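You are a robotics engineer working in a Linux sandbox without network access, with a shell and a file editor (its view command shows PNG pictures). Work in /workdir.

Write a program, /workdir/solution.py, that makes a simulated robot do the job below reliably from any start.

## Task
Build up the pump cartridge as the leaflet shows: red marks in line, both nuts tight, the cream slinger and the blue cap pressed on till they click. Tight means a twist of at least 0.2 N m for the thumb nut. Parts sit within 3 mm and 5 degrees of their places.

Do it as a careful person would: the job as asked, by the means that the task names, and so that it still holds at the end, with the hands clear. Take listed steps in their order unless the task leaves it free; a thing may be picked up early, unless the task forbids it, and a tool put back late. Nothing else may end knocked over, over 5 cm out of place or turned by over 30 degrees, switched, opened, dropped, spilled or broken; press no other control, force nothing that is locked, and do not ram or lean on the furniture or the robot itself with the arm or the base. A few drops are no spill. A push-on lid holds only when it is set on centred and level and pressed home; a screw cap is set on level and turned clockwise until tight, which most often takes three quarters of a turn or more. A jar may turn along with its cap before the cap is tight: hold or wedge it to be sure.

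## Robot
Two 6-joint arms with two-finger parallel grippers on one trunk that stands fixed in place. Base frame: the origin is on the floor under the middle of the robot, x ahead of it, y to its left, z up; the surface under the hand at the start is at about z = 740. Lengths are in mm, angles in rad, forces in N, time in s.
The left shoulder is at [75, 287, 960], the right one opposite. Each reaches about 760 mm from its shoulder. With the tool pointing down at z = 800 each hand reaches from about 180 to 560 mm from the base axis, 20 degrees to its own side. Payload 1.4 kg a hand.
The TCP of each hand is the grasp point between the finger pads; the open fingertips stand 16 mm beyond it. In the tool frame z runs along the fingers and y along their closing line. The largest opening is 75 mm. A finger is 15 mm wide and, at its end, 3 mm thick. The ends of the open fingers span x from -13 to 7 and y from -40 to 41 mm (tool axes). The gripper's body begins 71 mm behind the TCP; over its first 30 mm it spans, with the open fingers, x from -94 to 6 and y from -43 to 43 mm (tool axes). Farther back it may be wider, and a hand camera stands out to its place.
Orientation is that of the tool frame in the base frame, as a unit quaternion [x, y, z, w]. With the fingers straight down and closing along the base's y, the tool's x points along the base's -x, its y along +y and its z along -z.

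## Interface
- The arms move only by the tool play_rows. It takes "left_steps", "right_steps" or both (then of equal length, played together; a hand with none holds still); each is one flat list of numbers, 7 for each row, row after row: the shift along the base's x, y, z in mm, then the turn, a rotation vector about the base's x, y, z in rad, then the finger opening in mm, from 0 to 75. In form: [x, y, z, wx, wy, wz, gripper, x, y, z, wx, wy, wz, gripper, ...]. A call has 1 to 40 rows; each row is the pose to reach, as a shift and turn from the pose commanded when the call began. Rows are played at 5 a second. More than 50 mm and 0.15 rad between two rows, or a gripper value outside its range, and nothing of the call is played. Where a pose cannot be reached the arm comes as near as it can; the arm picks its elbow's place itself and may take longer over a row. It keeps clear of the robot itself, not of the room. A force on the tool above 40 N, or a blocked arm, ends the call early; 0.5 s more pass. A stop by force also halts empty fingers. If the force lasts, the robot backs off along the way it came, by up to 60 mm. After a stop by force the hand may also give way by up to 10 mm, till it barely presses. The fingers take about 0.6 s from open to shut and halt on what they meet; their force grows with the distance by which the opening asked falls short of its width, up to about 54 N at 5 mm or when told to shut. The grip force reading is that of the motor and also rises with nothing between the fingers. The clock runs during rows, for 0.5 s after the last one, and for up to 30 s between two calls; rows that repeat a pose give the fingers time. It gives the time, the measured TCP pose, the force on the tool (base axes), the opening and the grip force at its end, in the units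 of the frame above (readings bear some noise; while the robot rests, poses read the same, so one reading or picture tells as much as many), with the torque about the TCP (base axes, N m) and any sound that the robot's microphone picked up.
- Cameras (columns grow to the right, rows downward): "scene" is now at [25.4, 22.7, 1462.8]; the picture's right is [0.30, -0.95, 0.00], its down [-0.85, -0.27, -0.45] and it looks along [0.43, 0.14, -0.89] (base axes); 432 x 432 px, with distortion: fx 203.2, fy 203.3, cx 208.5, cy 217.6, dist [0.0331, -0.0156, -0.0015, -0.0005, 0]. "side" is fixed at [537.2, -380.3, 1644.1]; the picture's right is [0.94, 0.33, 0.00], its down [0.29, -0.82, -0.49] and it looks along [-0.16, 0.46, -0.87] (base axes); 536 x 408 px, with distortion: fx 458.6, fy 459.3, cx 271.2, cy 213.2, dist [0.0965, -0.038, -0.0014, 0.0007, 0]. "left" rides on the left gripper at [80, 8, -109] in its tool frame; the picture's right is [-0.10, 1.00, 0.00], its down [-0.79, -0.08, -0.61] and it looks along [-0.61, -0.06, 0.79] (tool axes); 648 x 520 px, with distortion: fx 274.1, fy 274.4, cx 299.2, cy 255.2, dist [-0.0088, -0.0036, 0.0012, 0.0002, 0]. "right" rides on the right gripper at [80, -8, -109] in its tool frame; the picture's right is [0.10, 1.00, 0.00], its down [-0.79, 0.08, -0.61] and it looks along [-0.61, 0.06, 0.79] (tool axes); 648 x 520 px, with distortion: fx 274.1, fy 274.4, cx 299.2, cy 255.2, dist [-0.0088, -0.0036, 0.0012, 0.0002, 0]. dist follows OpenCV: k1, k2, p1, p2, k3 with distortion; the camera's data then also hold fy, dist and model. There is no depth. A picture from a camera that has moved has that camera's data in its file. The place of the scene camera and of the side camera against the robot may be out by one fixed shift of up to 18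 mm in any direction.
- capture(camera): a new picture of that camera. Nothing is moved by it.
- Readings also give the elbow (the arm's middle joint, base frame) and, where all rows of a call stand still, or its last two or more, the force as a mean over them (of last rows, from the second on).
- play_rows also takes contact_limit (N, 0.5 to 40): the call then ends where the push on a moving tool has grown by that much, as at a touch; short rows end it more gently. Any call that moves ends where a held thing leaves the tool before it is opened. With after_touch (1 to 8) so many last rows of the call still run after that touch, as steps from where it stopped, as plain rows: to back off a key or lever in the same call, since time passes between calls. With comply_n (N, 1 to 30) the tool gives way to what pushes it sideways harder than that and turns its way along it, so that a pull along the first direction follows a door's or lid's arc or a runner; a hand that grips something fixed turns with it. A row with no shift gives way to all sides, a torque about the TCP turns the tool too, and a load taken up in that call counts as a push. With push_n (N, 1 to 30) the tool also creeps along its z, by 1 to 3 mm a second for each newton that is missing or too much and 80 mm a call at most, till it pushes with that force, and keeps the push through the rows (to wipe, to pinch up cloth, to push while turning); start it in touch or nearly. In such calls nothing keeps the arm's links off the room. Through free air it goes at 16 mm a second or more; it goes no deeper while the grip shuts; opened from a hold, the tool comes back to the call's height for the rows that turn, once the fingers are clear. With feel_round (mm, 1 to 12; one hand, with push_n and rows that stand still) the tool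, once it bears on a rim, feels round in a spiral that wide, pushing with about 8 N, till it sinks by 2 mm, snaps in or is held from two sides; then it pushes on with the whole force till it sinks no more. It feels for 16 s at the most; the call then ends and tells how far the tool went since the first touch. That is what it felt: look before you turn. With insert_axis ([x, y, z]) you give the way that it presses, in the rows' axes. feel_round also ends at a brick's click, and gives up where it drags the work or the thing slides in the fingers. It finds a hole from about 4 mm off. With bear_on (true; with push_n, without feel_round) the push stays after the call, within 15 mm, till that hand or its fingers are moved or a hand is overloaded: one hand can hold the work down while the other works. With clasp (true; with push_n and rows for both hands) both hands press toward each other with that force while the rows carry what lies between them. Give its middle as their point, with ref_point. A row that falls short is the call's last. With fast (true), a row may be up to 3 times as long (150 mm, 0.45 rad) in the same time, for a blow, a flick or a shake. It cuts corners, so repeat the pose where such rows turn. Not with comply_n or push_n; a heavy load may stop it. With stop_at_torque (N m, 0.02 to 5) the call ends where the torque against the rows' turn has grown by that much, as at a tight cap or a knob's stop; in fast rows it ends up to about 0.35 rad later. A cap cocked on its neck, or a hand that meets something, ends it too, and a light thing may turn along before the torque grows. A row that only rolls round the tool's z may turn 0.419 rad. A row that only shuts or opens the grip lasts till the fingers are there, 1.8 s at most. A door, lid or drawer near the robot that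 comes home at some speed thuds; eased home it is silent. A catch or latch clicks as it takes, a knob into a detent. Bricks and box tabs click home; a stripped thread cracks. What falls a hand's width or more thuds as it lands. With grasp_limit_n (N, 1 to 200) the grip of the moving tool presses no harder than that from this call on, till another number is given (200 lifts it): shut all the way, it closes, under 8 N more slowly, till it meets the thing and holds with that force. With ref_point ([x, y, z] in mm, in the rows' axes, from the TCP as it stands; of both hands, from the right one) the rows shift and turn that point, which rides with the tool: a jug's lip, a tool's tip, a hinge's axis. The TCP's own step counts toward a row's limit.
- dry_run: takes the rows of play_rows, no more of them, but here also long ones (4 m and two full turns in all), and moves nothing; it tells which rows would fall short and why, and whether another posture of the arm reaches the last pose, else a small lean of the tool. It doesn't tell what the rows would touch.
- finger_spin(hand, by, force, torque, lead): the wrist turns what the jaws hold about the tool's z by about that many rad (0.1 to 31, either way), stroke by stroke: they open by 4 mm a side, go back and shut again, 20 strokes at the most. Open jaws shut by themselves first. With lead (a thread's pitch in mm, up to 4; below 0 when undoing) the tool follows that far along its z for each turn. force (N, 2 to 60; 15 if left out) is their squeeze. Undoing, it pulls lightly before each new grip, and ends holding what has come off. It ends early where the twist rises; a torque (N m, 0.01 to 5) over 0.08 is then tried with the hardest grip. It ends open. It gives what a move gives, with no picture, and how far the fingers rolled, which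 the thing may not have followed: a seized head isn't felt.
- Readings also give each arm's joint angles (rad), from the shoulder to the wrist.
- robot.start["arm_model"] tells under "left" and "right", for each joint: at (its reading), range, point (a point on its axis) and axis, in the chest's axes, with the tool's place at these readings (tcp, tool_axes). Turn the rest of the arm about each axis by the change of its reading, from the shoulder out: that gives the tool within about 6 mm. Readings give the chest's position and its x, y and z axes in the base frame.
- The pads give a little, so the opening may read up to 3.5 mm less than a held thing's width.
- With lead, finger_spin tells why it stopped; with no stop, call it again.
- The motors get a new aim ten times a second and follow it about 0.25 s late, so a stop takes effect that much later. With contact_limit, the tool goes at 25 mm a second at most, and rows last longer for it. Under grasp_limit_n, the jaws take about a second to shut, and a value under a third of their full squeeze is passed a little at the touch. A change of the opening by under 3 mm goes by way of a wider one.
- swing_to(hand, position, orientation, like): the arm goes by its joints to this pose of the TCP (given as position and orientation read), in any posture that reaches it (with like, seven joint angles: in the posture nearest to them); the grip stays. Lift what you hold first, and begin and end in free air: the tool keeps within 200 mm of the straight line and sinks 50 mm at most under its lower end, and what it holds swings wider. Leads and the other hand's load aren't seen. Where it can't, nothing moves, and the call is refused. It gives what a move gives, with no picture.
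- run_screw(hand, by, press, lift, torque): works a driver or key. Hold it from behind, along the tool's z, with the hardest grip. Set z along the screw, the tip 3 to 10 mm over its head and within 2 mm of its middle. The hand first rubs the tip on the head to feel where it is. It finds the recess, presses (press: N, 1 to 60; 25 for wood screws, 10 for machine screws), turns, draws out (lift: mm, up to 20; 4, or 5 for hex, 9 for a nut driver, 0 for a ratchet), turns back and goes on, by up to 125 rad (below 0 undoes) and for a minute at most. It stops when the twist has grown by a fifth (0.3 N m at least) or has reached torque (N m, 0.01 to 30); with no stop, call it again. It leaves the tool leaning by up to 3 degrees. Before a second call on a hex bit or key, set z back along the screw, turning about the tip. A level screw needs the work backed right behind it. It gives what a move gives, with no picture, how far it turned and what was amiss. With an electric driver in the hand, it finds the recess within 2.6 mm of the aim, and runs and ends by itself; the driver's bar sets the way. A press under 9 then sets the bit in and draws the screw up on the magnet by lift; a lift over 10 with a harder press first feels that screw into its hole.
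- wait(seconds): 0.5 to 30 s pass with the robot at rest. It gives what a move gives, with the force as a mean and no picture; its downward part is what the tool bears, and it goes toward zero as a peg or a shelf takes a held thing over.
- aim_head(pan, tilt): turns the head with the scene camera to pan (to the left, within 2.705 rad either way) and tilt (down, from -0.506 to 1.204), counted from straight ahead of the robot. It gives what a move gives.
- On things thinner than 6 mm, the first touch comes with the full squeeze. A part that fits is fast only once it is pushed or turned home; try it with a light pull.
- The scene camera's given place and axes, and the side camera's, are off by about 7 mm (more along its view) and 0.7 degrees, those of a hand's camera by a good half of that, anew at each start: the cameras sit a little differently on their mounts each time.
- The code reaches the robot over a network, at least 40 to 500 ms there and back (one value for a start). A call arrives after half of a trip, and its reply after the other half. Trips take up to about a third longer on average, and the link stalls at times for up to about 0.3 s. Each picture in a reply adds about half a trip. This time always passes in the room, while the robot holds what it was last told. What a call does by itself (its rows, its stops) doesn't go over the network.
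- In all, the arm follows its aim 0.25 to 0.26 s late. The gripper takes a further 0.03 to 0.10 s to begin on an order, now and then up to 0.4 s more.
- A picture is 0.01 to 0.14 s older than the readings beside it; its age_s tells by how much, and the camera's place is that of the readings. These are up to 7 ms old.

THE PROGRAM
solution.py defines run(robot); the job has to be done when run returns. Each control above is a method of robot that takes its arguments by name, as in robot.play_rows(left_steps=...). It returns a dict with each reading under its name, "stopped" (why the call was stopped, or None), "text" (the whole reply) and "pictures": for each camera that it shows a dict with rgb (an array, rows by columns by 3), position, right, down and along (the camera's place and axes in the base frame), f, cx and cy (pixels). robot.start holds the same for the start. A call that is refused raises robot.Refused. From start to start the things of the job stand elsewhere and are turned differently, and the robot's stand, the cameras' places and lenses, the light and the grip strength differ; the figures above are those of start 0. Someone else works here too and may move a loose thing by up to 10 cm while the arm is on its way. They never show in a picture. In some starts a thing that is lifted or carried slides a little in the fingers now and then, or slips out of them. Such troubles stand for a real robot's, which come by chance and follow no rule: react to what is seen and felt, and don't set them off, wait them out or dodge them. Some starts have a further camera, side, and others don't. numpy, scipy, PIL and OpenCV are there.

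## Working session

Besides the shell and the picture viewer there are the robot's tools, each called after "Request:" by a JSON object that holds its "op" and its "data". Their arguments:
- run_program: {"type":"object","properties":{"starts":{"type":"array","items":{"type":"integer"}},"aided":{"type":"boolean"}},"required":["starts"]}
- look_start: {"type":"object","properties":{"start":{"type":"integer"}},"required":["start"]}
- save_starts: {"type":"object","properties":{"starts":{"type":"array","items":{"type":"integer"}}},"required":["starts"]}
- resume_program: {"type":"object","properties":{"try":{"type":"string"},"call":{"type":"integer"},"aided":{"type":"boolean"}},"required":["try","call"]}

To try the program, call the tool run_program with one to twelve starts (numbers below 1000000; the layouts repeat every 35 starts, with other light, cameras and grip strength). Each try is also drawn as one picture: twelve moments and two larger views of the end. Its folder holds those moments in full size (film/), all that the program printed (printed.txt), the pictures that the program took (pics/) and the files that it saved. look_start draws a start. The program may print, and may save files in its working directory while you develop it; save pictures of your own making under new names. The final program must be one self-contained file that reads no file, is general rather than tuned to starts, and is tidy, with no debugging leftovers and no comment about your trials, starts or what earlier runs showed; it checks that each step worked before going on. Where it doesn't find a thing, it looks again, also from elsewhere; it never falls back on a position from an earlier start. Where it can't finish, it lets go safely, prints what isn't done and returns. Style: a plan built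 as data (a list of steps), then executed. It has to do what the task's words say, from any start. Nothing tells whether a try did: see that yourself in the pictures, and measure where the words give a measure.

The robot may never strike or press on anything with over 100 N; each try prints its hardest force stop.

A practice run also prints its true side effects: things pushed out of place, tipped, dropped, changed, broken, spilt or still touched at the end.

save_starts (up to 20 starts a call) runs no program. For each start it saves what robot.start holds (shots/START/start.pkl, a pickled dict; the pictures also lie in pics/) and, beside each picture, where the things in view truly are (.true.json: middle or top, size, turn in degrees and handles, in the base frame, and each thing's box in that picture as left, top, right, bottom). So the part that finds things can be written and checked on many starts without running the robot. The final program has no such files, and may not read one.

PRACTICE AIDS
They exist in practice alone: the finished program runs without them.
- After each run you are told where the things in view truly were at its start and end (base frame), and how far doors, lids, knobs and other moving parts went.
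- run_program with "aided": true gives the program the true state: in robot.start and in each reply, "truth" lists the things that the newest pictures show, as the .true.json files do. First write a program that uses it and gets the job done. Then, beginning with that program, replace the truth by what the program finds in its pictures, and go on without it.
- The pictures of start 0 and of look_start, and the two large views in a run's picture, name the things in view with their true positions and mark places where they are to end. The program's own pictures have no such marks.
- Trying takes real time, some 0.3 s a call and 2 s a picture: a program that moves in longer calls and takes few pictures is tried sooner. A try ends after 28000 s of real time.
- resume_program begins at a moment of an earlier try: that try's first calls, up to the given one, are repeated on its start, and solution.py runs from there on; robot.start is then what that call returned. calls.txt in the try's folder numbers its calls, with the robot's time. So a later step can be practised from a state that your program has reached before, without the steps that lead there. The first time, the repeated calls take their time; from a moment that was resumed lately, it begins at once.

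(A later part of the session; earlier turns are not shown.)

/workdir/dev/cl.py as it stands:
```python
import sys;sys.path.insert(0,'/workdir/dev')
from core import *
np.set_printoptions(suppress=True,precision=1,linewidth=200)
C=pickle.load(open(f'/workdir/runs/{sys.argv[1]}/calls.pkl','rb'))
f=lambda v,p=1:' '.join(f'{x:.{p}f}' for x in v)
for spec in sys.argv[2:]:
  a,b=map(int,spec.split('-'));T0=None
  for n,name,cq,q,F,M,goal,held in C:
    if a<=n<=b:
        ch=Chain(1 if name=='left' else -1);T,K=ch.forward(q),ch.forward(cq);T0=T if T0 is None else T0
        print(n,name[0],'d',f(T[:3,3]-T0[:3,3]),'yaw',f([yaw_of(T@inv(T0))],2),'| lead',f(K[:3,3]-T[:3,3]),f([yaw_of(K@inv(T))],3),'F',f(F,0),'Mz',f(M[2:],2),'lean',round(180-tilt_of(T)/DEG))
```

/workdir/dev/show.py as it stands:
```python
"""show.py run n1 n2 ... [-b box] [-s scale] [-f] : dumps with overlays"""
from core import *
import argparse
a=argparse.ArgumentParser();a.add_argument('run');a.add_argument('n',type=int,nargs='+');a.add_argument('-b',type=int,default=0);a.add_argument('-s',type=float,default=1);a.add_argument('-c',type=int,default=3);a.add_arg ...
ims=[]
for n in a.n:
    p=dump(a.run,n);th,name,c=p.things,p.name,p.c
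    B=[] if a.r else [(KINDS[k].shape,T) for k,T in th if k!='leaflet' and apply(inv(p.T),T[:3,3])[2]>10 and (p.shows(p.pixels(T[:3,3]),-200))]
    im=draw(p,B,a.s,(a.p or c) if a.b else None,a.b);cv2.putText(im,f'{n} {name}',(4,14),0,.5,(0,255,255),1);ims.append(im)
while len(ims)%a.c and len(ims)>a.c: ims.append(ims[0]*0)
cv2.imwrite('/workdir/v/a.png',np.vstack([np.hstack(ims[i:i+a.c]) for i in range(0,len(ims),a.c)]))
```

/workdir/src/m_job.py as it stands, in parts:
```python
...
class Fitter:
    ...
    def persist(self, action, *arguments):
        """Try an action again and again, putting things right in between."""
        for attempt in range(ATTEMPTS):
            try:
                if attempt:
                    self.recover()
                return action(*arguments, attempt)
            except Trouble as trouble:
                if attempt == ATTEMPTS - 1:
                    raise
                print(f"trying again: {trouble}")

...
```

```bash
cd /workdir/runs; for d in 036*; do echo "## $d"; grep -h "TOPPLED\|GOT\|GAVE\|PRINT\|!!\|pass_on\|Error\|end real" $d/log.txt | sed -E 's/array//g; s/\.0//g; s/ +/ /g; s/trying again: //' | cut -c1-130; done
```

```text
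## 036_start280
 82 TOPPLED red valve [(([395., 197., 747.]), 88)] []
 92 GOT red valve left 12.5 86 []
 124 TOPPLED short vane [(([ 397., -374., 747.]), 90)] [([619, -187, 748], 14, 0), ([400, -374, 746], 115, 90)]
 134 GOT short vane right 2.4 88 [([619, -187, 748], 14, 0), ([397, -374, 803], 31, 90)]
 154 PRINT the blue cap is not where it was
 165 PRINT the blue cap is not where it was
 175 GAVE UP blue cap Trouble('the blue cap is not where it was')
 219 TOPPLED red valve [(([259., 578., 750.]), 180)] []
 237 pass_on [0.8s]
 239 GOT red valve right 12.3 82 []
 245 TOPPLED short vane [(([ 346., -364., 747.]), 90)] [([619, -187, 748], 14, 0), ([348, -362, 746], -90, 90)]
 255 GOT short vane right 2.9 93 [([619, -187, 748], 14, 0), ([347, -363, 804], -177, 90)]
 261 end real 871s cpu 126s
## 036_start288
 130 TOPPLED blue cap [(([344., 260., 747.]), 92)] []
 149 pass_on [0.7s]
 151 GOT blue cap left 13 68 []
 182 TOPPLED red valve [(([ 385., -436., 750.]), 179)] [([385, -437, 750], 30, 180)]
 200 pass_on [0.7s]
 202 GOT red valve left 12.2 86 [([360, 66, 996], -169, 86)]
 246 TOPPLED short vane [(([257., 56., 742.]), 90)] [([259, 55, 742], -149, 90), ([254, -258, 748], 139, 0)]
 301 PRINT the short vane is not where it was
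 323 PRINT the short vane is not where it was
 339 GAVE UP short vane Trouble('the short vane is not where it was')
 a,g=f.persist(get);a.lift(30);sight_held(a,a.look());say('GOT',kind.name,a.name,a.opening,round(tilt_of(a.held.T)/DEG),ab(kind))
 378 TOPPLED blue cap [(([352., 442., 762.]), 90)] [([353, 439, 762], 38, 90)]
 388 GOT blue cap left 12.8 92 [([354, 440, 820], 38, 90)]
 419 TOPPLED red valve [(([434., 452., 766.]), 135)] [([435, 448, 766], -131, 135)]
 464 pass_on [0.9s]
 466 GOT red valve left 12.5 69 []
 472 end real 1459s cpu 255s
## 036_start293
 84 TOPPLED blue cap [(([418., 300., 747.]), 90)] []
 94 GOT blue cap left 12.6 89 []
 125 TOPPLED red valve [(([276., 139., 750.]), 179)] []
 143 pass_on [0.9s]
 145 GOT red valve right 12.6 85 []
 176 TOPPLED short vane [(([340., 59., 742.]), 89)] [([665, -174, 748], 52, 0), ([342, 59, 742], 0, 90)]
 178 PRINT the short vane is not where it was
 199 PRINT the fingers, 0.2 mm apart, missed the short vane
 374 GAVE UP short vane Trouble('no grip was found from which the short vane can be fitted')
 a,g=f.persist(get);a.lift(30);sight_held(a,a.look());say('GOT',kind.name,a.name,a.opening,round(tilt_of(a.held.T)/DEG),ab(kind))
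 401 TOPPLED blue cap [(([386., 90., 747.]), 89)] []
 411 GOT blue cap left 12.9 91 []
 460 TOPPLED red valve [(([ 486., -354., 747.]), 90)] [([491, -353, 747], 39, 90)]
 479 pass_on [1.5s]
 481 GOT red valve left 12.2 71 [([432, -44, 871], -28, 70)]
 487 end real 1377s cpu 192s
## 036_start297
 94 TOPPLED blue cap [(([431., 443., 762.]), 90)] []
 104 GOT blue cap left 12.7 89 [([434, 439, 817], 159, 90)]
 135 TOPPLED red valve [(([344., 91., 747.]), 88)] [([348, 89, 747], -4, 90)]
 143 PRINT the fingers, 30.6 mm apart, missed the red valve
 168 GOT red valve left 12.6 90 [([345, 95, 796], -4, 90)]
 217 TOPPLED short vane [(([356., 119., 742.]), 90)] [([360, 118, 742], 79, 90), ([267, -203, 748], 175, 0)]
 315 GOT short vane left 2.8 2 [([430, 445, 819], 44, 180)]
 346 TOPPLED blue cap [(([441., 457., 762.]), 90)] [([447, 453, 762], -14, 90)]
 356 GOT blue cap left 12.7 90 [([445, 453, 815], -14, 90)]
 362 TOPPLED red valve [(([279., 109., 747.]), 91)] [([283, 109, 747], 62, 90)]
 373 GOT red valve left 12.4 91 [([278, 110, 794], 61, 91)]
 379 end real 1300s cpu 191s
## 036_start302
 64 TOPPLED short vane [(([296., 24., 742.]), 93)] [([608, -28, 748], 151, 0), ([298, 24, 742], -18, 90)]
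 189 GOT short vane left 2.9 1 [([317, 609, 804], 89, 179)]
 220 TOPPLED blue cap [(([ 369., -417., 747.]), 90)] [([370, -416, 747], 99, 90)]
 238 pass_on [1.2s]
 240 GOT blue cap left 12.9 66 []
 271 TOPPLED red valve [(([ 429., -367., 750.]), 179)] [([429, -367, 750], 4, 180)]
 290 pass_on [0.6s]
 292 GOT red valve left 12.4 84 [([352, 130, 985], -171, 83)]
 325 TOPPLED short vane [(([297., 482., 742.]), 90)] [([300, 480, 742], 134, 90)]
 372 GOT short vane left 2.9 1 [([327, 564, 803], -134, 179)]
 403 TOPPLED blue cap [(([475., 227., 747.]), 91)] [([394, 353, 767], 57, 0)]
 414 GOT blue cap left 12.7 89 [([394, 353, 767], 57, 0)]
 420 end real 1289s cpu 164s
## 036_start305
 94 TOPPLED blue cap [(([ 461., -336., 747.]), 90)] []
 104 GOT blue cap right 12.8 91 []
 147 TOPPLED red valve [(([320., 387., 762.]), 88)] [([322, 385, 762], 52, 90)]
 157 GOT red valve left 12.7 87 [([321, 385, 819], 53, 90)]
 206 TOPPLED short vane [(([458., 268., 742.]), 89)] [([531, 238, 742], -155, 90), ([539, -152, 748], 116, 0)]
 208 PRINT the short vane is not where it was
 267 PRINT the fingers, 0 mm apart, missed the short vane
 304 GOT short vane left 2.6 0 [([356, 393, 819], -165, 180)]
 310 TOPPLED blue cap [(([ 435., -435., 747.]), 91)] [([437, -434, 747], 105, 90)]
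 321 GOT blue cap right 12.8 91 [([433, -434, 797], 107, 91)]
 364 TOPPLED red valve [(([377., 377., 762.]), 90)] []
 369 !! play_rows stopped in row 6 (left hand): the force on the tool passed its limit at 40 N (the readings are from after the st
 369 PRINT stopped in row 6 (left hand): the force on the tool passed its limit at 40 N (the readings are from after the stop); th
 379 PRINT the fingers, 0.1 mm apart, missed the red valve
 403 GOT red valve left 12.5 92 []
 409 end real 1316s cpu 176s
## 036_start312
 113 TOPPLED blue cap [(([308., 177., 747.]), 89)] []
 137 GOT blue cap left 12.7 0 [([309, 196, 809], -89, 0)]
 168 TOPPLED red valve [(([267., 88., 747.]), 87)] [([269, 86, 747], 174, 90)]
 179 GOT red valve left 12.4 86 [([266, 83, 795], 176, 90)]
 210 TOPPLED short vane [(([334., 90., 747.]), 89)] [([318, 241, 746], 95, 90), ([336, 89, 746], 108, 90)]
 232 GOT short vane left 2.9 1 [([318, 241, 746], 95, 90), ([254, 111, 805], -105, 0)]
 263 TOPPLED blue cap [(([355., 98., 747.]), 90)] []
 282 pass_on [0.8s]
 284 GOT blue cap left 13 58 []
 316 TOPPLED red valve [(([290., 176., 747.]), 90)] []
 336 pass_on [0.9s]
 338 GOT red valve left 12.5 54 []
 344 end real 1158s cpu 173s
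## 036_start313
 88 TOPPLED blue cap [(([ 401., -439., 747.]), 91)] [([402, -439, 747], -13, 90)]
 95 PRINT the fingers, 0.2 mm apart, missed the blue cap
 121 GOT blue cap right 12.9 91 [([389, -463, 794], -11, 89)]
 141 !! play_rows None ['heard: thud, thud']
 153 TOPPLED red valve [] []
 185 PRINT no red valve is to be seen
 217 PRINT no red valve is to be seen
 249 GAVE UP red valve Trouble('no red valve is to be seen')
 a,g=f.persist(get);a.lift(30);sight_held(a,a.look());say('GOT',kind.name,a.name,a.opening,round(tilt_of(a.held.T)/DEG),ab(kind))
 286 TOPPLED short vane [(([ 339., -389., 742.]), 89)] [([659, 62, 748], 126, 0), ([340, -388, 742], -69, 90)]
 343 GOT short vane left 2.6 1 [([304, 52, 804], 45, 0)]
 374 TOPPLED blue cap [(([324., 234., 752.]), 180)] []
 394 pass_on [0.7s]
 396 GOT blue cap left 13.2 96 []
 402 PRINT no hand can get at it
 405 PRINT no hand can get at it
 405 GAVE UP red valve Trouble('no hand can get at it')
 405 end real 1241s cpu 155s
```

```bash
cd /workdir/dev; f(){ W=150 ./lg 036_start$1 $2 $3 | grep -v "settle\|identify\|close_looks\|back_off\|find_nested\| see . \(stand\|p[a-z]* tray\)" | awk '!($2=="choose_grip" && $1==p && q=="choose_grip"){print} {p=$1;q=$2}' | sed 's/short vane//; s/array//g; s/\.0//g'; echo; }; f 302 64 189; f 293 176 300;
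```

```text
 64 seek  [(([607., -27., 748]), 0), (([296., 24., 742]), 93)] true [([608, -28, 748], 151, 0), ([298, 24, 742], -18
 64 TOPPLED  [(([296., 24., 742]), 93)] [([608, -28, 748], 151, 0), ([298, 24, 742], -18, 90)]
 64 choose_grip  at [293 17 743] cost 8.38 right w=13 lean=50 
 67 see r  q=0.80 n=99 d=181 [0.2 0.6 -2.8 -1.5 -0.7 0]
 69 see r  q=0.77 n=93 d=160 [0.1 -0.6 1.2 -0.7 0 -0.3]
 71 close_on 12.7 of 13 
 72 choose_grip  at [296 18 753] cost 4.53 left w=4 lean=40 
 78 set_down [342 0 765] 
 91 seek  [(([607., -27., 748]), 0), (([336., -1., 742]), 89)] true [([608, -28, 748], 151, 0), ([337, 0, 742], -76.
 91 choose_grip  at [343 1 742] cost 24.16 left w=13 lean=1 
 93 see l  q=0.75 n=108 d=181 [-1.9 1.6 1.4 -1.2 -0.2 1.3]
 95 see l  q=0.64 n=146 d=160 [-0.2 -1.1 -0.6 0.9 0.2 -0.6]
 97 close_on 12.5 of 13 
 98 choose_grip  at [406 341 757] cost 24.15 left w=13 lean=0 
 104 set_down [400 346 772] 
 116 seek  [(([607., -27., 748]), 0), (([402., 345., 757]), 91)] true [([608, -28, 748], 151, 0), ([405, 343, 757], 
 116 choose_grip  at [395 347 758] cost 8.66 left w=13 lean=52 
 118 see l  q=0.84 n=96 d=184 [0.4 -0.2 -0.4 -0.4 -0.1 1.5]
 120 see l  q=0.76 n=104 d=160 [0.3 0.1 -0.5 -0.1 -0.1 0.6]
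 122 close_on 12.3 of 13 
 123 choose_grip  at [320 588 753] cost 2.19 left w=4 lean=38 
 129 set_down [320 597 764] 
 141 seek  [(([607., -27., 748]), 0), (([321., 592., 742]), 90)] true [([324, 590, 742], -1, 90)] [4.5s]
 141 choose_grip  at [321 585 742] cost 24.15 left w=13 lean=0 
 143 see l  q=0.76 n=107 d=182 [1.1 1.5 -1.4 1.2 -0.5 -0.3]
 145 see l  q=0.64 n=147 d=159 [0.2 0.9 -0.6 1 0 0]
 147 close_on 12.4 of 13 
 148 choose_grip  at [308 610 742] cost 24.13 left w=13 lean=0 
 154 set_down [303 617 756] 
 166 seek  [(([607., -27., 748]), 0), (([306., 617., 742]), 90)] true [([310, 615, 742], -105, 90)] [4.2s]
 166 choose_grip  at [314 615 742] cost 8.51 left w=13 lean=52 
 168 see l  q=0.75 n=95 d=184 [-0.9 0.4 0.3 -0.1 0.3 0.1]
 170 see l  q=0.83 n=91 d=162 [0.2 -0.1 -0.5 0.2 0 0]
 173 close_on 12.2 of 13 
 174 choose_grip  at [311 607 740] cost 18 left w=4 lean=7 
 180 set_down [297 607 759] 
 180 choose_grip  at [314 609 743] cost 19 left w=4 lean=8 
 182 see l  q=0.60 n=107 d=188 [1 -0.8 0.1 0 0 -0.7]
 184 see l  q=0.62 n=122 d=163 [0.7 0.9 -0.1 0.1 0 0.2]
 186 close_on 2.9 of 4 
 189 see l  q=0.76 n=24 d=147 [0.8 0.1 0.4 0.1 -1.1 0]
 189 GOT  left 2.9 1 [([317, 609, 804], 89, 179)]

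 176 seek  [(([661., -176., 748]), 0), (([340., 59., 742]), 89)] true [([665, -174, 748], 52, 0), ([342, 59, 742], 0
 176 TOPPLED  [(([340., 59., 742]), 89)] [([665, -174, 748], 52, 0), ([342, 59, 742], 0, 90)]
 176 choose_grip  at [340 66 742] cost 24.24 left w=13 lean=2 
 178 see l  q=02 n=134 d=181 [0 0 0 0 0 0]
 178 PRINT trying again: the  is not where it was
 192 seek  [(([661., -176., 748]), 0), (([375., 103., 742]), 88)] true [([665, -174, 748], 52, 0), ([378, 103, 742],
 192 choose_grip  at [375 96 742] cost 24.16 left w=13 lean=2 
 194 see l  q=0.63 n=136 d=177 [-0.1 5.7 3.6 -0.3 0 -0.4]
 196 see l  q=0.64 n=146 d=160 [0.2 -0.6 -0.1 1.4 -0.4 0.5]
 199 close_on TROUBLE the fingers, 0.2 mm apart, missed the 
 199 PRINT trying again: the fingers, 0.2 mm apart, missed the 
 213 seek  [(([661., -176., 748]), 0), (([386., 102., 742]), 90)] true [([665, -174, 748], 52, 0), ([390, 104, 742],
 213 choose_grip  at [386 95 742] cost 24.67 right w=13 lean=15 
 216 see r  q=0.69 n=102 d=183 [-2.4 3.4 -1.3 3.5 -1.1 -0.8]
 218 see r  q=0.69 n=111 d=164 [0 -0.7 0.7 0.3 0.7 0.5]
 220 close_on 12.5 of 13 
 221 choose_grip  at [273 55 746] cost 7.38 right w=13 lean=45 
 227 set_down [269 61 759] 
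 240 seek  [(([661., -176., 748]), 0), (([270., 65., 742]), 91)] true [([665, -174, 748], 52, 0), ([272, 65, 742], -
 240 choose_grip  at [268 58 742] cost 8.46 right w=13 lean=51 
 243 see r  q=0.62 n=47 d=186 [0 -0.1 -1.1 -1.1 -0.9 -0.6]
 245 see r  q=00 n=0 d=162 [0 0 0 0 0 0]
 247 close_on 12.3 of 13 
 248 choose_grip  at [265 61 753] cost 5.93 left w=13 lean=0 
 254 set_down [364 49 764] 
 267 seek  [(([661., -176., 748]), 0), (([356., 48., 742]), 89)] true [([665, -174, 748], 52, 0), ([359, 49, 742], -
 267 choose_grip  at [364 48 742] cost 24.19 left w=13 lean=1 
 269 see l  q=0.63 n=128 d=188 [-0.8 -3.5 -1.7 0.6 0.7 0.4]
 271 see l  q=0.66 n=147 d=160 [0.1 0 -0.3 1.5 -0.2 0.5]
 274 close_on 12.4 of 13 
 275 choose_grip  at [254 67 742] cost 24.14 left w=13 lean=0 
 281 set_down [253 73 761] 
 299 seek  [(([661., -176., 748]), 0), (([252., 75., 742]), 91)] true [([665, -174, 748], 52, 0)] [6.5s]
 299 choose_grip  at [252 68 742] cost 8.56 right w=13 lean=52 
```

```bash
cd /workdir/dev; cat > lf <<'E'
#!/bin/bash
W=${W:-150} /workdir/dev/lg $1 $2 $3 | grep -v "settle\|close_looks\|back_off\|find_nested\| see . \(stand\|p[a-z]* tray\)${4:+\\|$4}" | awk '!($2=="choose_grip" && $1==p && q=="choose_grip"){print} {p=$1;q=$2}' | sed -E 's/array//g; s/\.0?([],])/\1/g'; echo
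E
chmod +x lf; ./lf 036_start288 285 339; ./lf 036_start280 150 176; ./lf 036_start305 355 380;  ./lf 036_start313 400 405; ./lf 036_start313 88 96;./lf 036_start297 135 144
```

```text
 286 set_down [253 61 758] 
 293 identify [255 72.5 749] short vane 0.62 tilt 91 proof 0 [1.0s]
 299 identify [270 75 762] short vane -0.05 tilt 0 proof 0 
 299 seek short vane [(([254, -258, 748]), 1), (([254, 64, 742]), 91)] true [([255, 62, 742], 180, 90)] [4.1s]
 299 choose_grip short vane at [254 56 742] cost 8.53 left w=13.0 lean=53 
 301 see l short vane q=0.00 n=0 d=184 [0 0 0 0 0 0]
 301 PRINT trying again: the short vane is not where it was
 309 identify [267.5 77.5 762] short vane 0.04 tilt 32 proof 0 
 315 identify [265 105 775] short vane -0.21 tilt 0 proof 0 
 315 identify [255 67.5 749] short vane 0.56 tilt 91 proof 0 
 321 identify [277.5 87.5 762] short vane -0.05 tilt 0 proof 0 
 321 seek short vane [(([254, -258, 748]), 1), (([254, 64, 742]), 91)] true [([255, 62, 742], 180, 90)] [6.3s]
 321 choose_grip short vane at [254 56 742] cost 8.62 left w=13.0 lean=53 
 323 see l short vane q=0.00 n=0 d=184 [0 0 0 0 0 0]
 323 PRINT trying again: the short vane is not where it was
 331 identify [275 77.5 775] short vane -0.09 tilt 0 proof 0 
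 337 identify [255 65 749] short vane 0.58 tilt 91 proof 0 [1.0s]
 337 seek short vane [(([254, -258, 748]), 1), (([254, 64, 742]), 91)] true [([255, 62, 742], 180, 90), ([254, -258, 748],
 337 choose_grip short vane at [254 57 742] cost 8.61 left w=13.0 lean=53 
 339 see l short vane q=0.00 n=0 d=185 [0 0 0 0 0 0]
 339 GAVE UP short vane Trouble('the short vane is not where it was')

 152 identify [345 -362.5 749] short vane 0.62 tilt 90 proof 0 [1.1s]
 152 seek short vane [(([616, -188, 748]), 0), (([346, -364, 747]), 90)] true [([619, -187, 748], 14, 0), ([348, -362, 746.0
 154 see r blue cap q=0.06 n=116 d=199 [0 0 0 0 0 0]
 154 PRINT trying again: the blue cap is not where it was
 162 identify [197.5 35 762] blue cap 0.61 tilt 1 proof 0 
 162 seek blue cap [(([197, 34, 752]), 1)] true [] [1.1s]
 165 see r blue cap q=0.00 n=110 d=195 [0 0 0 0 0 0]
 165 PRINT trying again: the blue cap is not where it was
 172 identify [197.5 35 762] blue cap 0.74 tilt 0 proof 0 
 172 seek blue cap [(([197, 33, 752]), 0)] true [] 
 175 see r blue cap q=0.00 n=111 d=194 [0 0 0 0 0 0]
 175 GAVE UP blue cap Trouble('the blue cap is not where it was')

 358 identify [377.5 377.5 762] red valve 0.46 tilt 90 proof 0 
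 364 identify [382.5 382.5 762] red valve 0.47 tilt 90 proof 0 
 364 seek red valve [(([377, 377, 762]), 90)] true [] [3.9s]
 364 TOPPLED red valve [(([377, 377, 762]), 90)] []
 364 choose_grip red valve at [387 379 762] cost 4.80 left w=14.0 lean=37 [2.8s]
 366 see l red valve q=0.49 n=217 d=194 [-1.9 -1 0.6 -2.6 7 1]
 368 see l red valve q=0.53 n=232 d=172 [-0.6 0.1 0.1 -0.2 1.3 -0.4]
 369 !! play_rows stopped in row 6 (left hand): the force on the tool passed its limit at 40 N (the readings are from after the stop); the commanded p
 369 PRINT trying again: stopped in row 6 (left hand): the force on the tool passed its limit at 40 N (the readings are from after the stop); the comm
 372 choose_grip red valve at [386 379 764] cost 6.62 left w=14.0 lean=52 [2.8s]
 374 see l red valve q=0.52 n=210 d=196 [-0.1 0.6 1.4 2.8 -4.4 0.4]
 376 see l red valve q=0.58 n=231 d=175 [0.4 -0.3 -0.5 -0.2 -1.1 -0.3]
 379 close_on TROUBLE the fingers, 0.1 mm apart, missed the red valve
 379 PRINT trying again: the fingers, 0.1 mm apart, missed the red valve

 402 set_down [312 237 769] 
 402 ==== checkpoint 0 blue cap real 1234s cpu 155s
 402 PRINT trying again: no hand can get at it
 405 PRINT trying again: no hand can get at it
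 405 GAVE UP red valve Trouble('no hand can get at it')
 405 ==== checkpoint 0 red valve real 1241s cpu 155s
 405 end real 1241s cpu 155s

 88 identify [397.5 -435 749] blue cap 0.46 tilt 91 proof 0 
 88 seek blue cap [(([401, -439, 747]), 91)] true [([402, -439, 747], -13, 90)] [3.7s]
 88 TOPPLED blue cap [(([401, -439, 747]), 91)] [([402, -439, 747], -13, 90)]
 88 choose_grip blue cap at [398 -451 747] cost 9.06 right w=14.0 lean=48 [2.5s]
 90 see r blue cap q=0.64 n=109 d=197 [-0.8 -1 0.2 1.6 1.7 0.1]
 92 see r blue cap q=0.64 n=120 d=171 [-0.7 0.1 2.4 -1.4 -1.1 -0.4]
 95 close_on TROUBLE the fingers, 0.2 mm apart, missed the blue cap
 95 PRINT trying again: the fingers, 0.2 mm apart, missed the blue cap

 135 identify [345 87.5 749] red valve 0.46 tilt 88 proof 0 [1.1s]
 135 seek red valve [(([344, 91, 747]), 88)] true [([348, 89, 747], -4, 90)] [4.1s]
 135 TOPPLED red valve [(([344, 91, 747]), 88)] [([348, 89, 747], -4, 90)]
 135 choose_grip red valve at [344 100 746] cost 6.64 left w=14.0 lean=21 [3.8s]
 138 see l red valve q=0.57 n=179 d=179 [3.2 2.4 0.2 -1 0.6 1.1]
 140 see l red valve q=0.55 n=204 d=155 [1.4 0.4 0.2 0 -0.4 0.5]
 143 close_on TROUBLE the fingers, 30.6 mm apart, missed the red valve
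 143 PRINT trying again: the fingers, 30.6 mm apart, missed the red valve
```

```bash
cd /workdir/dev; python show.py '036*280' 165 -b 330 -s 1; cp ../v/a.png /tmp/p1.png; python show.py '036*305' 368 376 -b 165 -s 2; cp ../v/a.png /tmp/p2.png; python show.py '036*297' 140 -b 330 -s 1; cp ../v/a.png /tmp/p3.png; python - <<'E'
import cv2,numpy as np
P=[cv2.imread(f'/tmp/p{k}.png') for k in (1,2,3)];h=max(p.shape[0] for p in P)
cv2.imwrite('/workdir/v/a.png',np.hstack([np.pad(p,((0,h-p.shape[0]),(0,0),(0,0))) for p in P]))
E
python cl.py 036_start297 139-143; python cl.py 036_start305 367-370; python cl.py 036_start305 375-379;  python cl.py 036_start313 91-95
```

```text
139 l d 0.0 0.0 0.0 yaw 0.00 | lead -1.0 0.5 -0.9 0.000 F -1 1 0 Mz 0.04 lean 23
141 l d 0.8 2.1 -12.2 yaw 0.00 | lead 0.5 5.0 -7.3 0.001 F -2 -0 2 Mz -0.01 lean 22
142 l d 1.1 2.1 -12.7 yaw -0.01 | lead 0.3 9.3 -11.6 0.010 F -2 -2 5 Mz 0.04 lean 22
143 l d 1.1 2.1 -12.7 yaw -0.01 | lead 0.3 9.3 -11.6 0.010 F -2 -3 6 Mz 0.01 lean 22
367 l d 0.0 0.0 0.0 yaw 0.00 | lead 0.4 1.0 0.6 0.002 F -0 0 1 Mz -0.01 lean 44
369 l d 14.3 4.4 -9.4 yaw 0.01 | lead 0.0 -0.0 0.0 0.000 F 1 0 0 Mz -0.05 lean 46
370 l d 12.9 3.9 28.0 yaw 0.01 | lead 2.0 0.4 3.0 0.000 F -0 0 -1 Mz -0.01 lean 46
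375 l d 0.0 0.0 0.0 yaw 0.00 | lead 1.4 -0.3 0.5 -0.001 F 0 0 -0 Mz 0.01 lean 47
377 l d 12.1 9.2 -11.2 yaw 0.01 | lead -0.1 -0.2 -0.3 -0.000 F 1 -1 -3 Mz 0.06 lean 47
378 l d 10.8 9.6 -11.5 yaw 0.01 | lead 1.1 -0.7 -0.1 -0.002 F -1 -1 -0 Mz 0.02 lean 47
379 l d 11.5 9.4 -11.4 yaw 0.01 | lead 0.4 -0.5 -0.2 -0.003 F 1 -0 -0 Mz -0.01 lean 47
91 r d 0.0 0.0 0.0 yaw 0.00 | lead 1.1 -0.4 0.2 -0.003 F -0 1 0 Mz -0.02 lean 51
93 r d 1.1 -10.9 -8.9 yaw 0.02 | lead -0.5 -1.3 -1.0 -0.001 F 1 0 -0 Mz -0.04 lean 50
94 r d -1.4 -10.8 -10.0 yaw 0.02 | lead 1.7 -1.7 -0.3 -0.002 F -1 -0 1 Mz -0.02 lean 50
95 r d 1.1 -11.7 -9.1 yaw 0.02 | lead -0.8 -0.8 -1.2 -0.001 F -1 1 -0 Mz -0.01 lean 50
```

View /workdir/v/a.png

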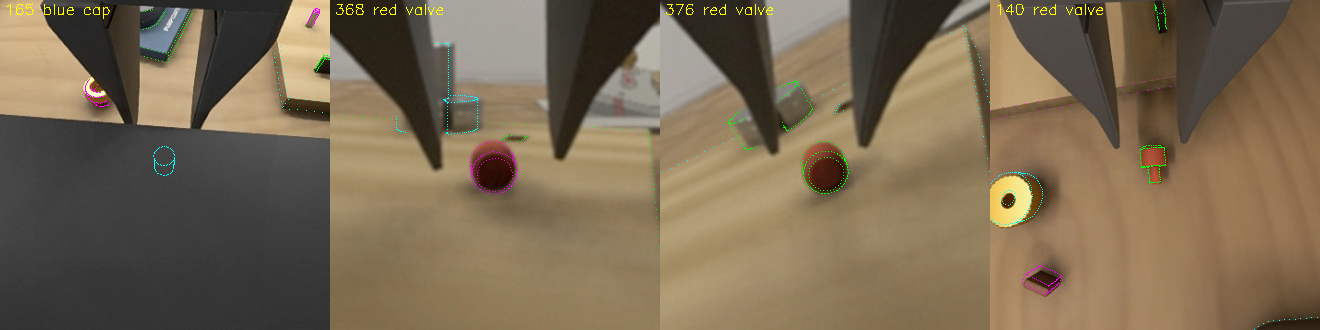

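```bash
cd /workdir/src; sed -n '/    def bodies/,/    def sight/p' e_world.py; sed -n '/^def find_loose/,/^def find_fixtures/p' j_survey.py; sed -n '/^def viewpoints/,$p' g_clear.py; grep -n "def scatter" -A8 *.py; grep -n "def blocks\|def hides\|def hidden\|def crosses\|def .*ray" *.py; sed -n '/^def attitudes/,/^def best_views/p' f_find.py
```

```text
    def bodies(self, *without):
        return [thing.body for thing in self.things if thing not in without]

    def obstacles(self, *without):
        """The room, and all things that no hand holds."""
        return self.bodies(self.left.held, self.right.held, *without) + [(WALL, self.wall), (BASE_PLATE, pose())]

    def learn(self, J, pull, gain):
        spread = self.P @ J.T
        self.P -= spread @ gain @ spread.T
        self.P = (self.P + self.P.T) / 2
        for owner in self.owners:
            owner.correct(spread[owner.columns] @ pull)

    def measure(self, J, surprise, noise):
        """Take in that the quantities which move as J says are larger than thought by `surprise`."""
        gain = np.linalg.inv(J @ self.P @ J.T + np.diag(np.square(noise)))
        self.learn(J, gain @ surprise, gain)

    def rest(self, thing, height):
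        """Take in that a thing stands level with its foot at this height."""
        T = thing.T
        J = np.kron(np.eye(2), T[:3, :3]) @ thing.motion()
        lean = np.cross(T[:3, 2] * np.sign(T[2, 2]), Z)
        self.measure(J[2:5], np.r_[height - T[2, 3], lean[:2]], (0.15, 0.001, 0.001))

    def place(self, picture, arm):
        picture.T, picture.grippers = arm.camera.T, [arm.body, self.other(arm).body]

    def sight(self, picture, arm, frame, shape, least=0.45):
def find_loose(world, kinds, pictures, area=True, least=0.18):
    """Add those of some kinds of one colour that the world model lacks and the pictures show."""
    def clearest_spot(pictures, area):
        known = [thing.body for thing in world.things if thing.kind.colour is not WOOD]
        return next(spots(kinds[0], pictures, known, work_area(world) & area), None) if pictures else None

    def is_taken(point):
        return any(thing.shape.hull.distance(apply(inv(thing.T), [point])) < 3
                   for thing in world.things if thing.kind in kinds)

    def accept(finding):
        gap = gap_below(finding.kind.shape, finding.T, world.bodies())
        if finding.kind in missing and gap > -4 and not is_taken(apply(finding.T, finding.kind.shape.centre)):
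            missing.remove(finding.kind)
            world.add(finding.kind, raised(finding.T, -min(gap, 3)), scatter(3, 3)).proof = finding.proof

    missing, doubtful = list(kinds), []
    for thing in world.things:
        if thing.kind in missing:
            missing.remove(thing.kind)
    for _ in range(len(missing) + 3):
        spot = clearest_spot(pictures, area) if missing else None
        if spot is None:
            break
        point, sought = spot[:3, 3], list(dict.fromkeys(missing))
        area = area & ~within(point, np.clip(kinds[0].size[1] + 5, 16, 40))
        if is_taken(point):
            continue
        finding = identify(sought, spot, pictures, world.bodies())
        if finding.merit < 0.45 or tilt_of(finding.T) > 0.1:
            close = close_looks(world, point, kinds[0].size[0])
            spot = clearest_spot(close, within(point, 50))
            closer = Finding() if spot is None else identify(sought, spot, close, world.bodies(), 8)
            finding = closer if closer.merit > min(finding.merit, 0.6) - 0.2 else finding
        if finding.merit > 0.35:
            accept(finding)
        elif finding.merit > least:
            doubtful.append(finding)
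    for finding in sorted(doubtful, reverse=True):
        accept(finding)


def find_fixtures(world, pictures):
def viewpoints(arm, points, elevation, taken=(), shun=(), floor=TABLE, along=np.zeros(3)):
    """Postures from which the arm's camera has a near and open view of some points, the best first.

    The view should rise at about `elevation` degrees, differ from the eyes taken so far and, if a line is given, run
    along it. The hand stays above `floor`, and the arm keeps clear of the other one in each of the postures to shun.
    """
    world, count, target, mount = arm.world, 4000, np.mean(points, 0), arm.chain.mount
    other = world.other(arm)
    yaw, pitch, roll = RANDOM.uniform((-150, -55, -45), (150, 100, 45), (count, 3)).T * DEG
    distance = 120 + 260 * RANDOM.uniform(0, 1, count) ** 2 + 1.5 * norm(points - target, axis=1).max()
    rays = unit(RANDOM.uniform((-0.75, -0.8, 1), (0.75, 0.1, 1), (count, 3))) @ mount[:3, :3].T
    turns = turn(Z, yaw) @ turn(Y, -pitch) @ turn(X, roll) @ DOWN
    tools = pose(target) @ turns @ pose(-mount[:3, 3] - distance[:, None] * rays)
    q, back = arm.inverse(tools), -(turns[:, :3, :3] @ rays[..., None])[..., 0]
    cost = distance / 70 + 2 * np.abs(np.arcsin(back[:, 2]) - elevation * DEG) + 0.3 * norm(q - arm.q, axis=1)
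    cost -= 5 * np.abs(back @ along)
    for eye in taken:
        cost += 3 * np.maximum(back @ unit(eye - target) - 0.3, 0)
    seen = apply(inv(tools @ mount), points)
    framed = np.all(np.abs(seen[..., :2]) < (1, 0.86) * seen[..., 2:], axis=(1, 2))
    some = np.flatnonzero((arm.room(q) > 0.08) & framed & (tools[:, 2, 3] > floor + TIP))
    some = some[np.argsort(cost[some])]
    covered = gripper(round(arm.opening)).hides(apply(inv(tools[some]), points).reshape(-1, 3), mount[:3, 3], 4)
    some = some[~covered.reshape(len(some), len(points)).any(1)]
    some = some[free_gap(arm, q[some], arm.opening) > 18]
    for posture in shun:
        some = some[mutual_gap(arm, q[some], other, posture) > 18]
    some = some[:30]
    screens = [other.body] + [body for body in near(world.bodies(other.held), target, 80) if body[0].radius > 50]
    for k in some:
        eye = target + distance[k] * back[k]
        hidden = [shape.hides(apply(inv(T), points), apply(inv(T), eye), -1) for shape, T in screens]
        cost[k] += 4 * np.any(hidden, axis=0).mean()
    return q[some[np.argsort(cost[some])]]
a_geometry.py:127:def scatter(shift, angle, axes=np.eye(4)):
a_geometry.py-128-    """The covariance of a pose that is off by about so many mm and degrees along and about the given axes."""
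a_geometry.py-129-    spread = adjoint(axes) * np.r_[np.ones(3) * shift, np.ones(3) * angle * DEG]
a_geometry.py-130-    return spread @ spread.T
a_geometry.py-131-
a_geometry.py-132-
a_geometry.py-133-def rim(outline, z, step):
a_geometry.py-134-    """Points along a closed outline, each with the piece of the outline it stands for and the side it is on."""
a_geometry.py-135-    sides = np.roll(outline, -1, 0) - outline
a_geometry.py:198:    def hides(self, points, eye, grow):
a_geometry.py:262:    def hides(self, points, eye, grow):
d_vision.py:31:    def ray(self, pixel):
j_survey.py:42:def common_rays(pictures):
j_survey.py:93:def follow_tray(world, picture, tray):
m_job.py:403:    def has_strayed(self, part):
def attitudes(kind, upright):
    """The ways a thing may stand (some on their heads too), or else lean on an edge or lie fallen over."""
    if kind in FIXTURES:
        return turn(Z, angles({LEAFLET: 1, STAND: 24}.get(kind, 4)))
    if kind in PLATES:
        tilts, spins = [(13, 8), (23, 8)], np.add.outer(angles(2), (-0.25, 0, 0.25)).ravel()
    else:
        tilts = [(30, 10), (60, 12), (90, 20)] + [(120, 16), (150, 8), (180, 1)] * (not kind.reversible)
        spins = [0] if kind.alike == ROUND else angles(16)[:8:1 if upright else 2]
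    if upright:
        tilts = [(0, 1)] + [(180, 1)] * (kind in (NUT, BUSH, CAP, VALVE))
    return [turn(Z, way) @ turn(Y, tilt * DEG) @ turn(Z, spin - way * (tilt < 45))
            for tilt, count in tilts for way in angles(count) for spin in spins]


def best_views(pictures, centre, radius, bodies, count):
```

```bash
cd /workdir/dev; grep -n "\.rest(" ../src/*.py; sed -n 196,212p ../src/a_geometry.py; sed -n 260,266p ../src/a_geometry.py; grep -n "^class View" -A22 ../src/d_vision.py; grep -n "^class Fit" -A14 ../src/d_vision.py; sed -n 131,134p ../src/f_find.py
```

```text
../src/k_handle.py:60:        world.rest(thing, thing.T[2, 3] - foot + (TABLE if foot < TABLE + 7.5 else TABLE + 15))
        return edges

    def hides(self, points, eye, grow):
        """Which of the points have this solid, grown by so much, between them and the eye."""
        rays = points - eye
        rate = rays @ self.planes.T
        t = (self.limits + grow - self.planes @ eye) / np.where(rate == 0, 1e-9, rate)
        enter = np.where(rate < 0, t, 0).max(1)
        leave = np.where(rate >= 0, t, 1).min(1, initial=1)
        hidden = enter < leave
        for diameter, x, y in self.bores:
            ends = eye[:2] - (x, y) + np.stack([enter, leave])[..., None] * rays[:, :2]
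            hidden &= norm(ends, axis=2).max(0) > diameter / 2 - grow
        return hidden

    def distance(self, points):
        """How far points lie outside the solid (below zero: inside)."""
        return edges

    def hides(self, points, eye, grow):
        return np.any([solid.hides(points, eye, grow) for solid in self.solids], axis=0)

    def distance(self, points, most):
        """How far each point is from the shape, counted up to `most`."""
57:class View:
58-    """The piece of a picture round one place, with the bodies that may stand in the way of it."""
59-
60-    def __init__(self, picture, centre, radius, bodies=()):
61-        self.picture, self.camera, self.eye = picture, inv(picture.T), picture.T[:3, 3]
62-        ball = picture.pixels(centre + 1.1 * radius * unit(np.array(list(product((-1, 0, 1), repeat=3)))))
63-        self.corner = np.clip(ball.min(0) - 6, 0, picture.size - 12).astype(int)
64-        self.size = np.clip(ball.max(0) + 6, self.corner + 12, picture.size).astype(int) - self.corner
65-        self.window = np.s_[self.corner[1]:self.corner[1] + self.size[1], self.corner[0]:self.corner[0] + self.size[0]]
66-        self.light = cv2.GaussianBlur(LINEAR_LIGHT[picture.rgb[self.window]], (0, 0), 0.6)
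67-        self.grain = {}
68-        self.screens = []
69-        way, depth = unit(centre - self.eye), picture.distance(centre)
70-        for shape, T, grow in [(*body, 1.0) for body in picture.grippers] + [(*body, -0.2) for body in bodies]:
71-            for solid in shape.solids:
72-                offset = apply(T, solid.centre) - self.eye
73-                if norm(np.cross(offset, way)) < solid.radius + radius and offset @ way < depth + solid.radius + radius:
74-                    self.screens.append((solid, inv(T), grow))
75-
76-    def direction(self, blur):
77-        """For each pixel, how clearly an edge runs through it and which way (as a doubled angle)."""
78-        if blur not in self.grain:
79-            image = cv2.GaussianBlur(self.picture.rgb[self.window].astype(np.float32), (0, 0), blur)
130:class Fit:
131-    T: np.ndarray
132-    information: np.ndarray
133-    matched: float
134-    seen: float
135-    holes: float = 0.0  # above zero as far as the holes are there, below zero as far as they are missing
136-
137-    @property
138-    def quality(self):
139-        return self.matched / max(self.seen, 1)
140-
141-
142-def align(shape, start, prior, views, reach, play=0.1, T=None):
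143-    """Fit a shape's edges to the views, from about `reach` pixels off. Each view may be out by `play` pixels."""
144-    T = start if T is None else T
def near(bodies, centre, radius):
    return [(shape, T) for shape, T in bodies if norm(apply(T, shape.centre) - centre) < radius + shape.radius]
```

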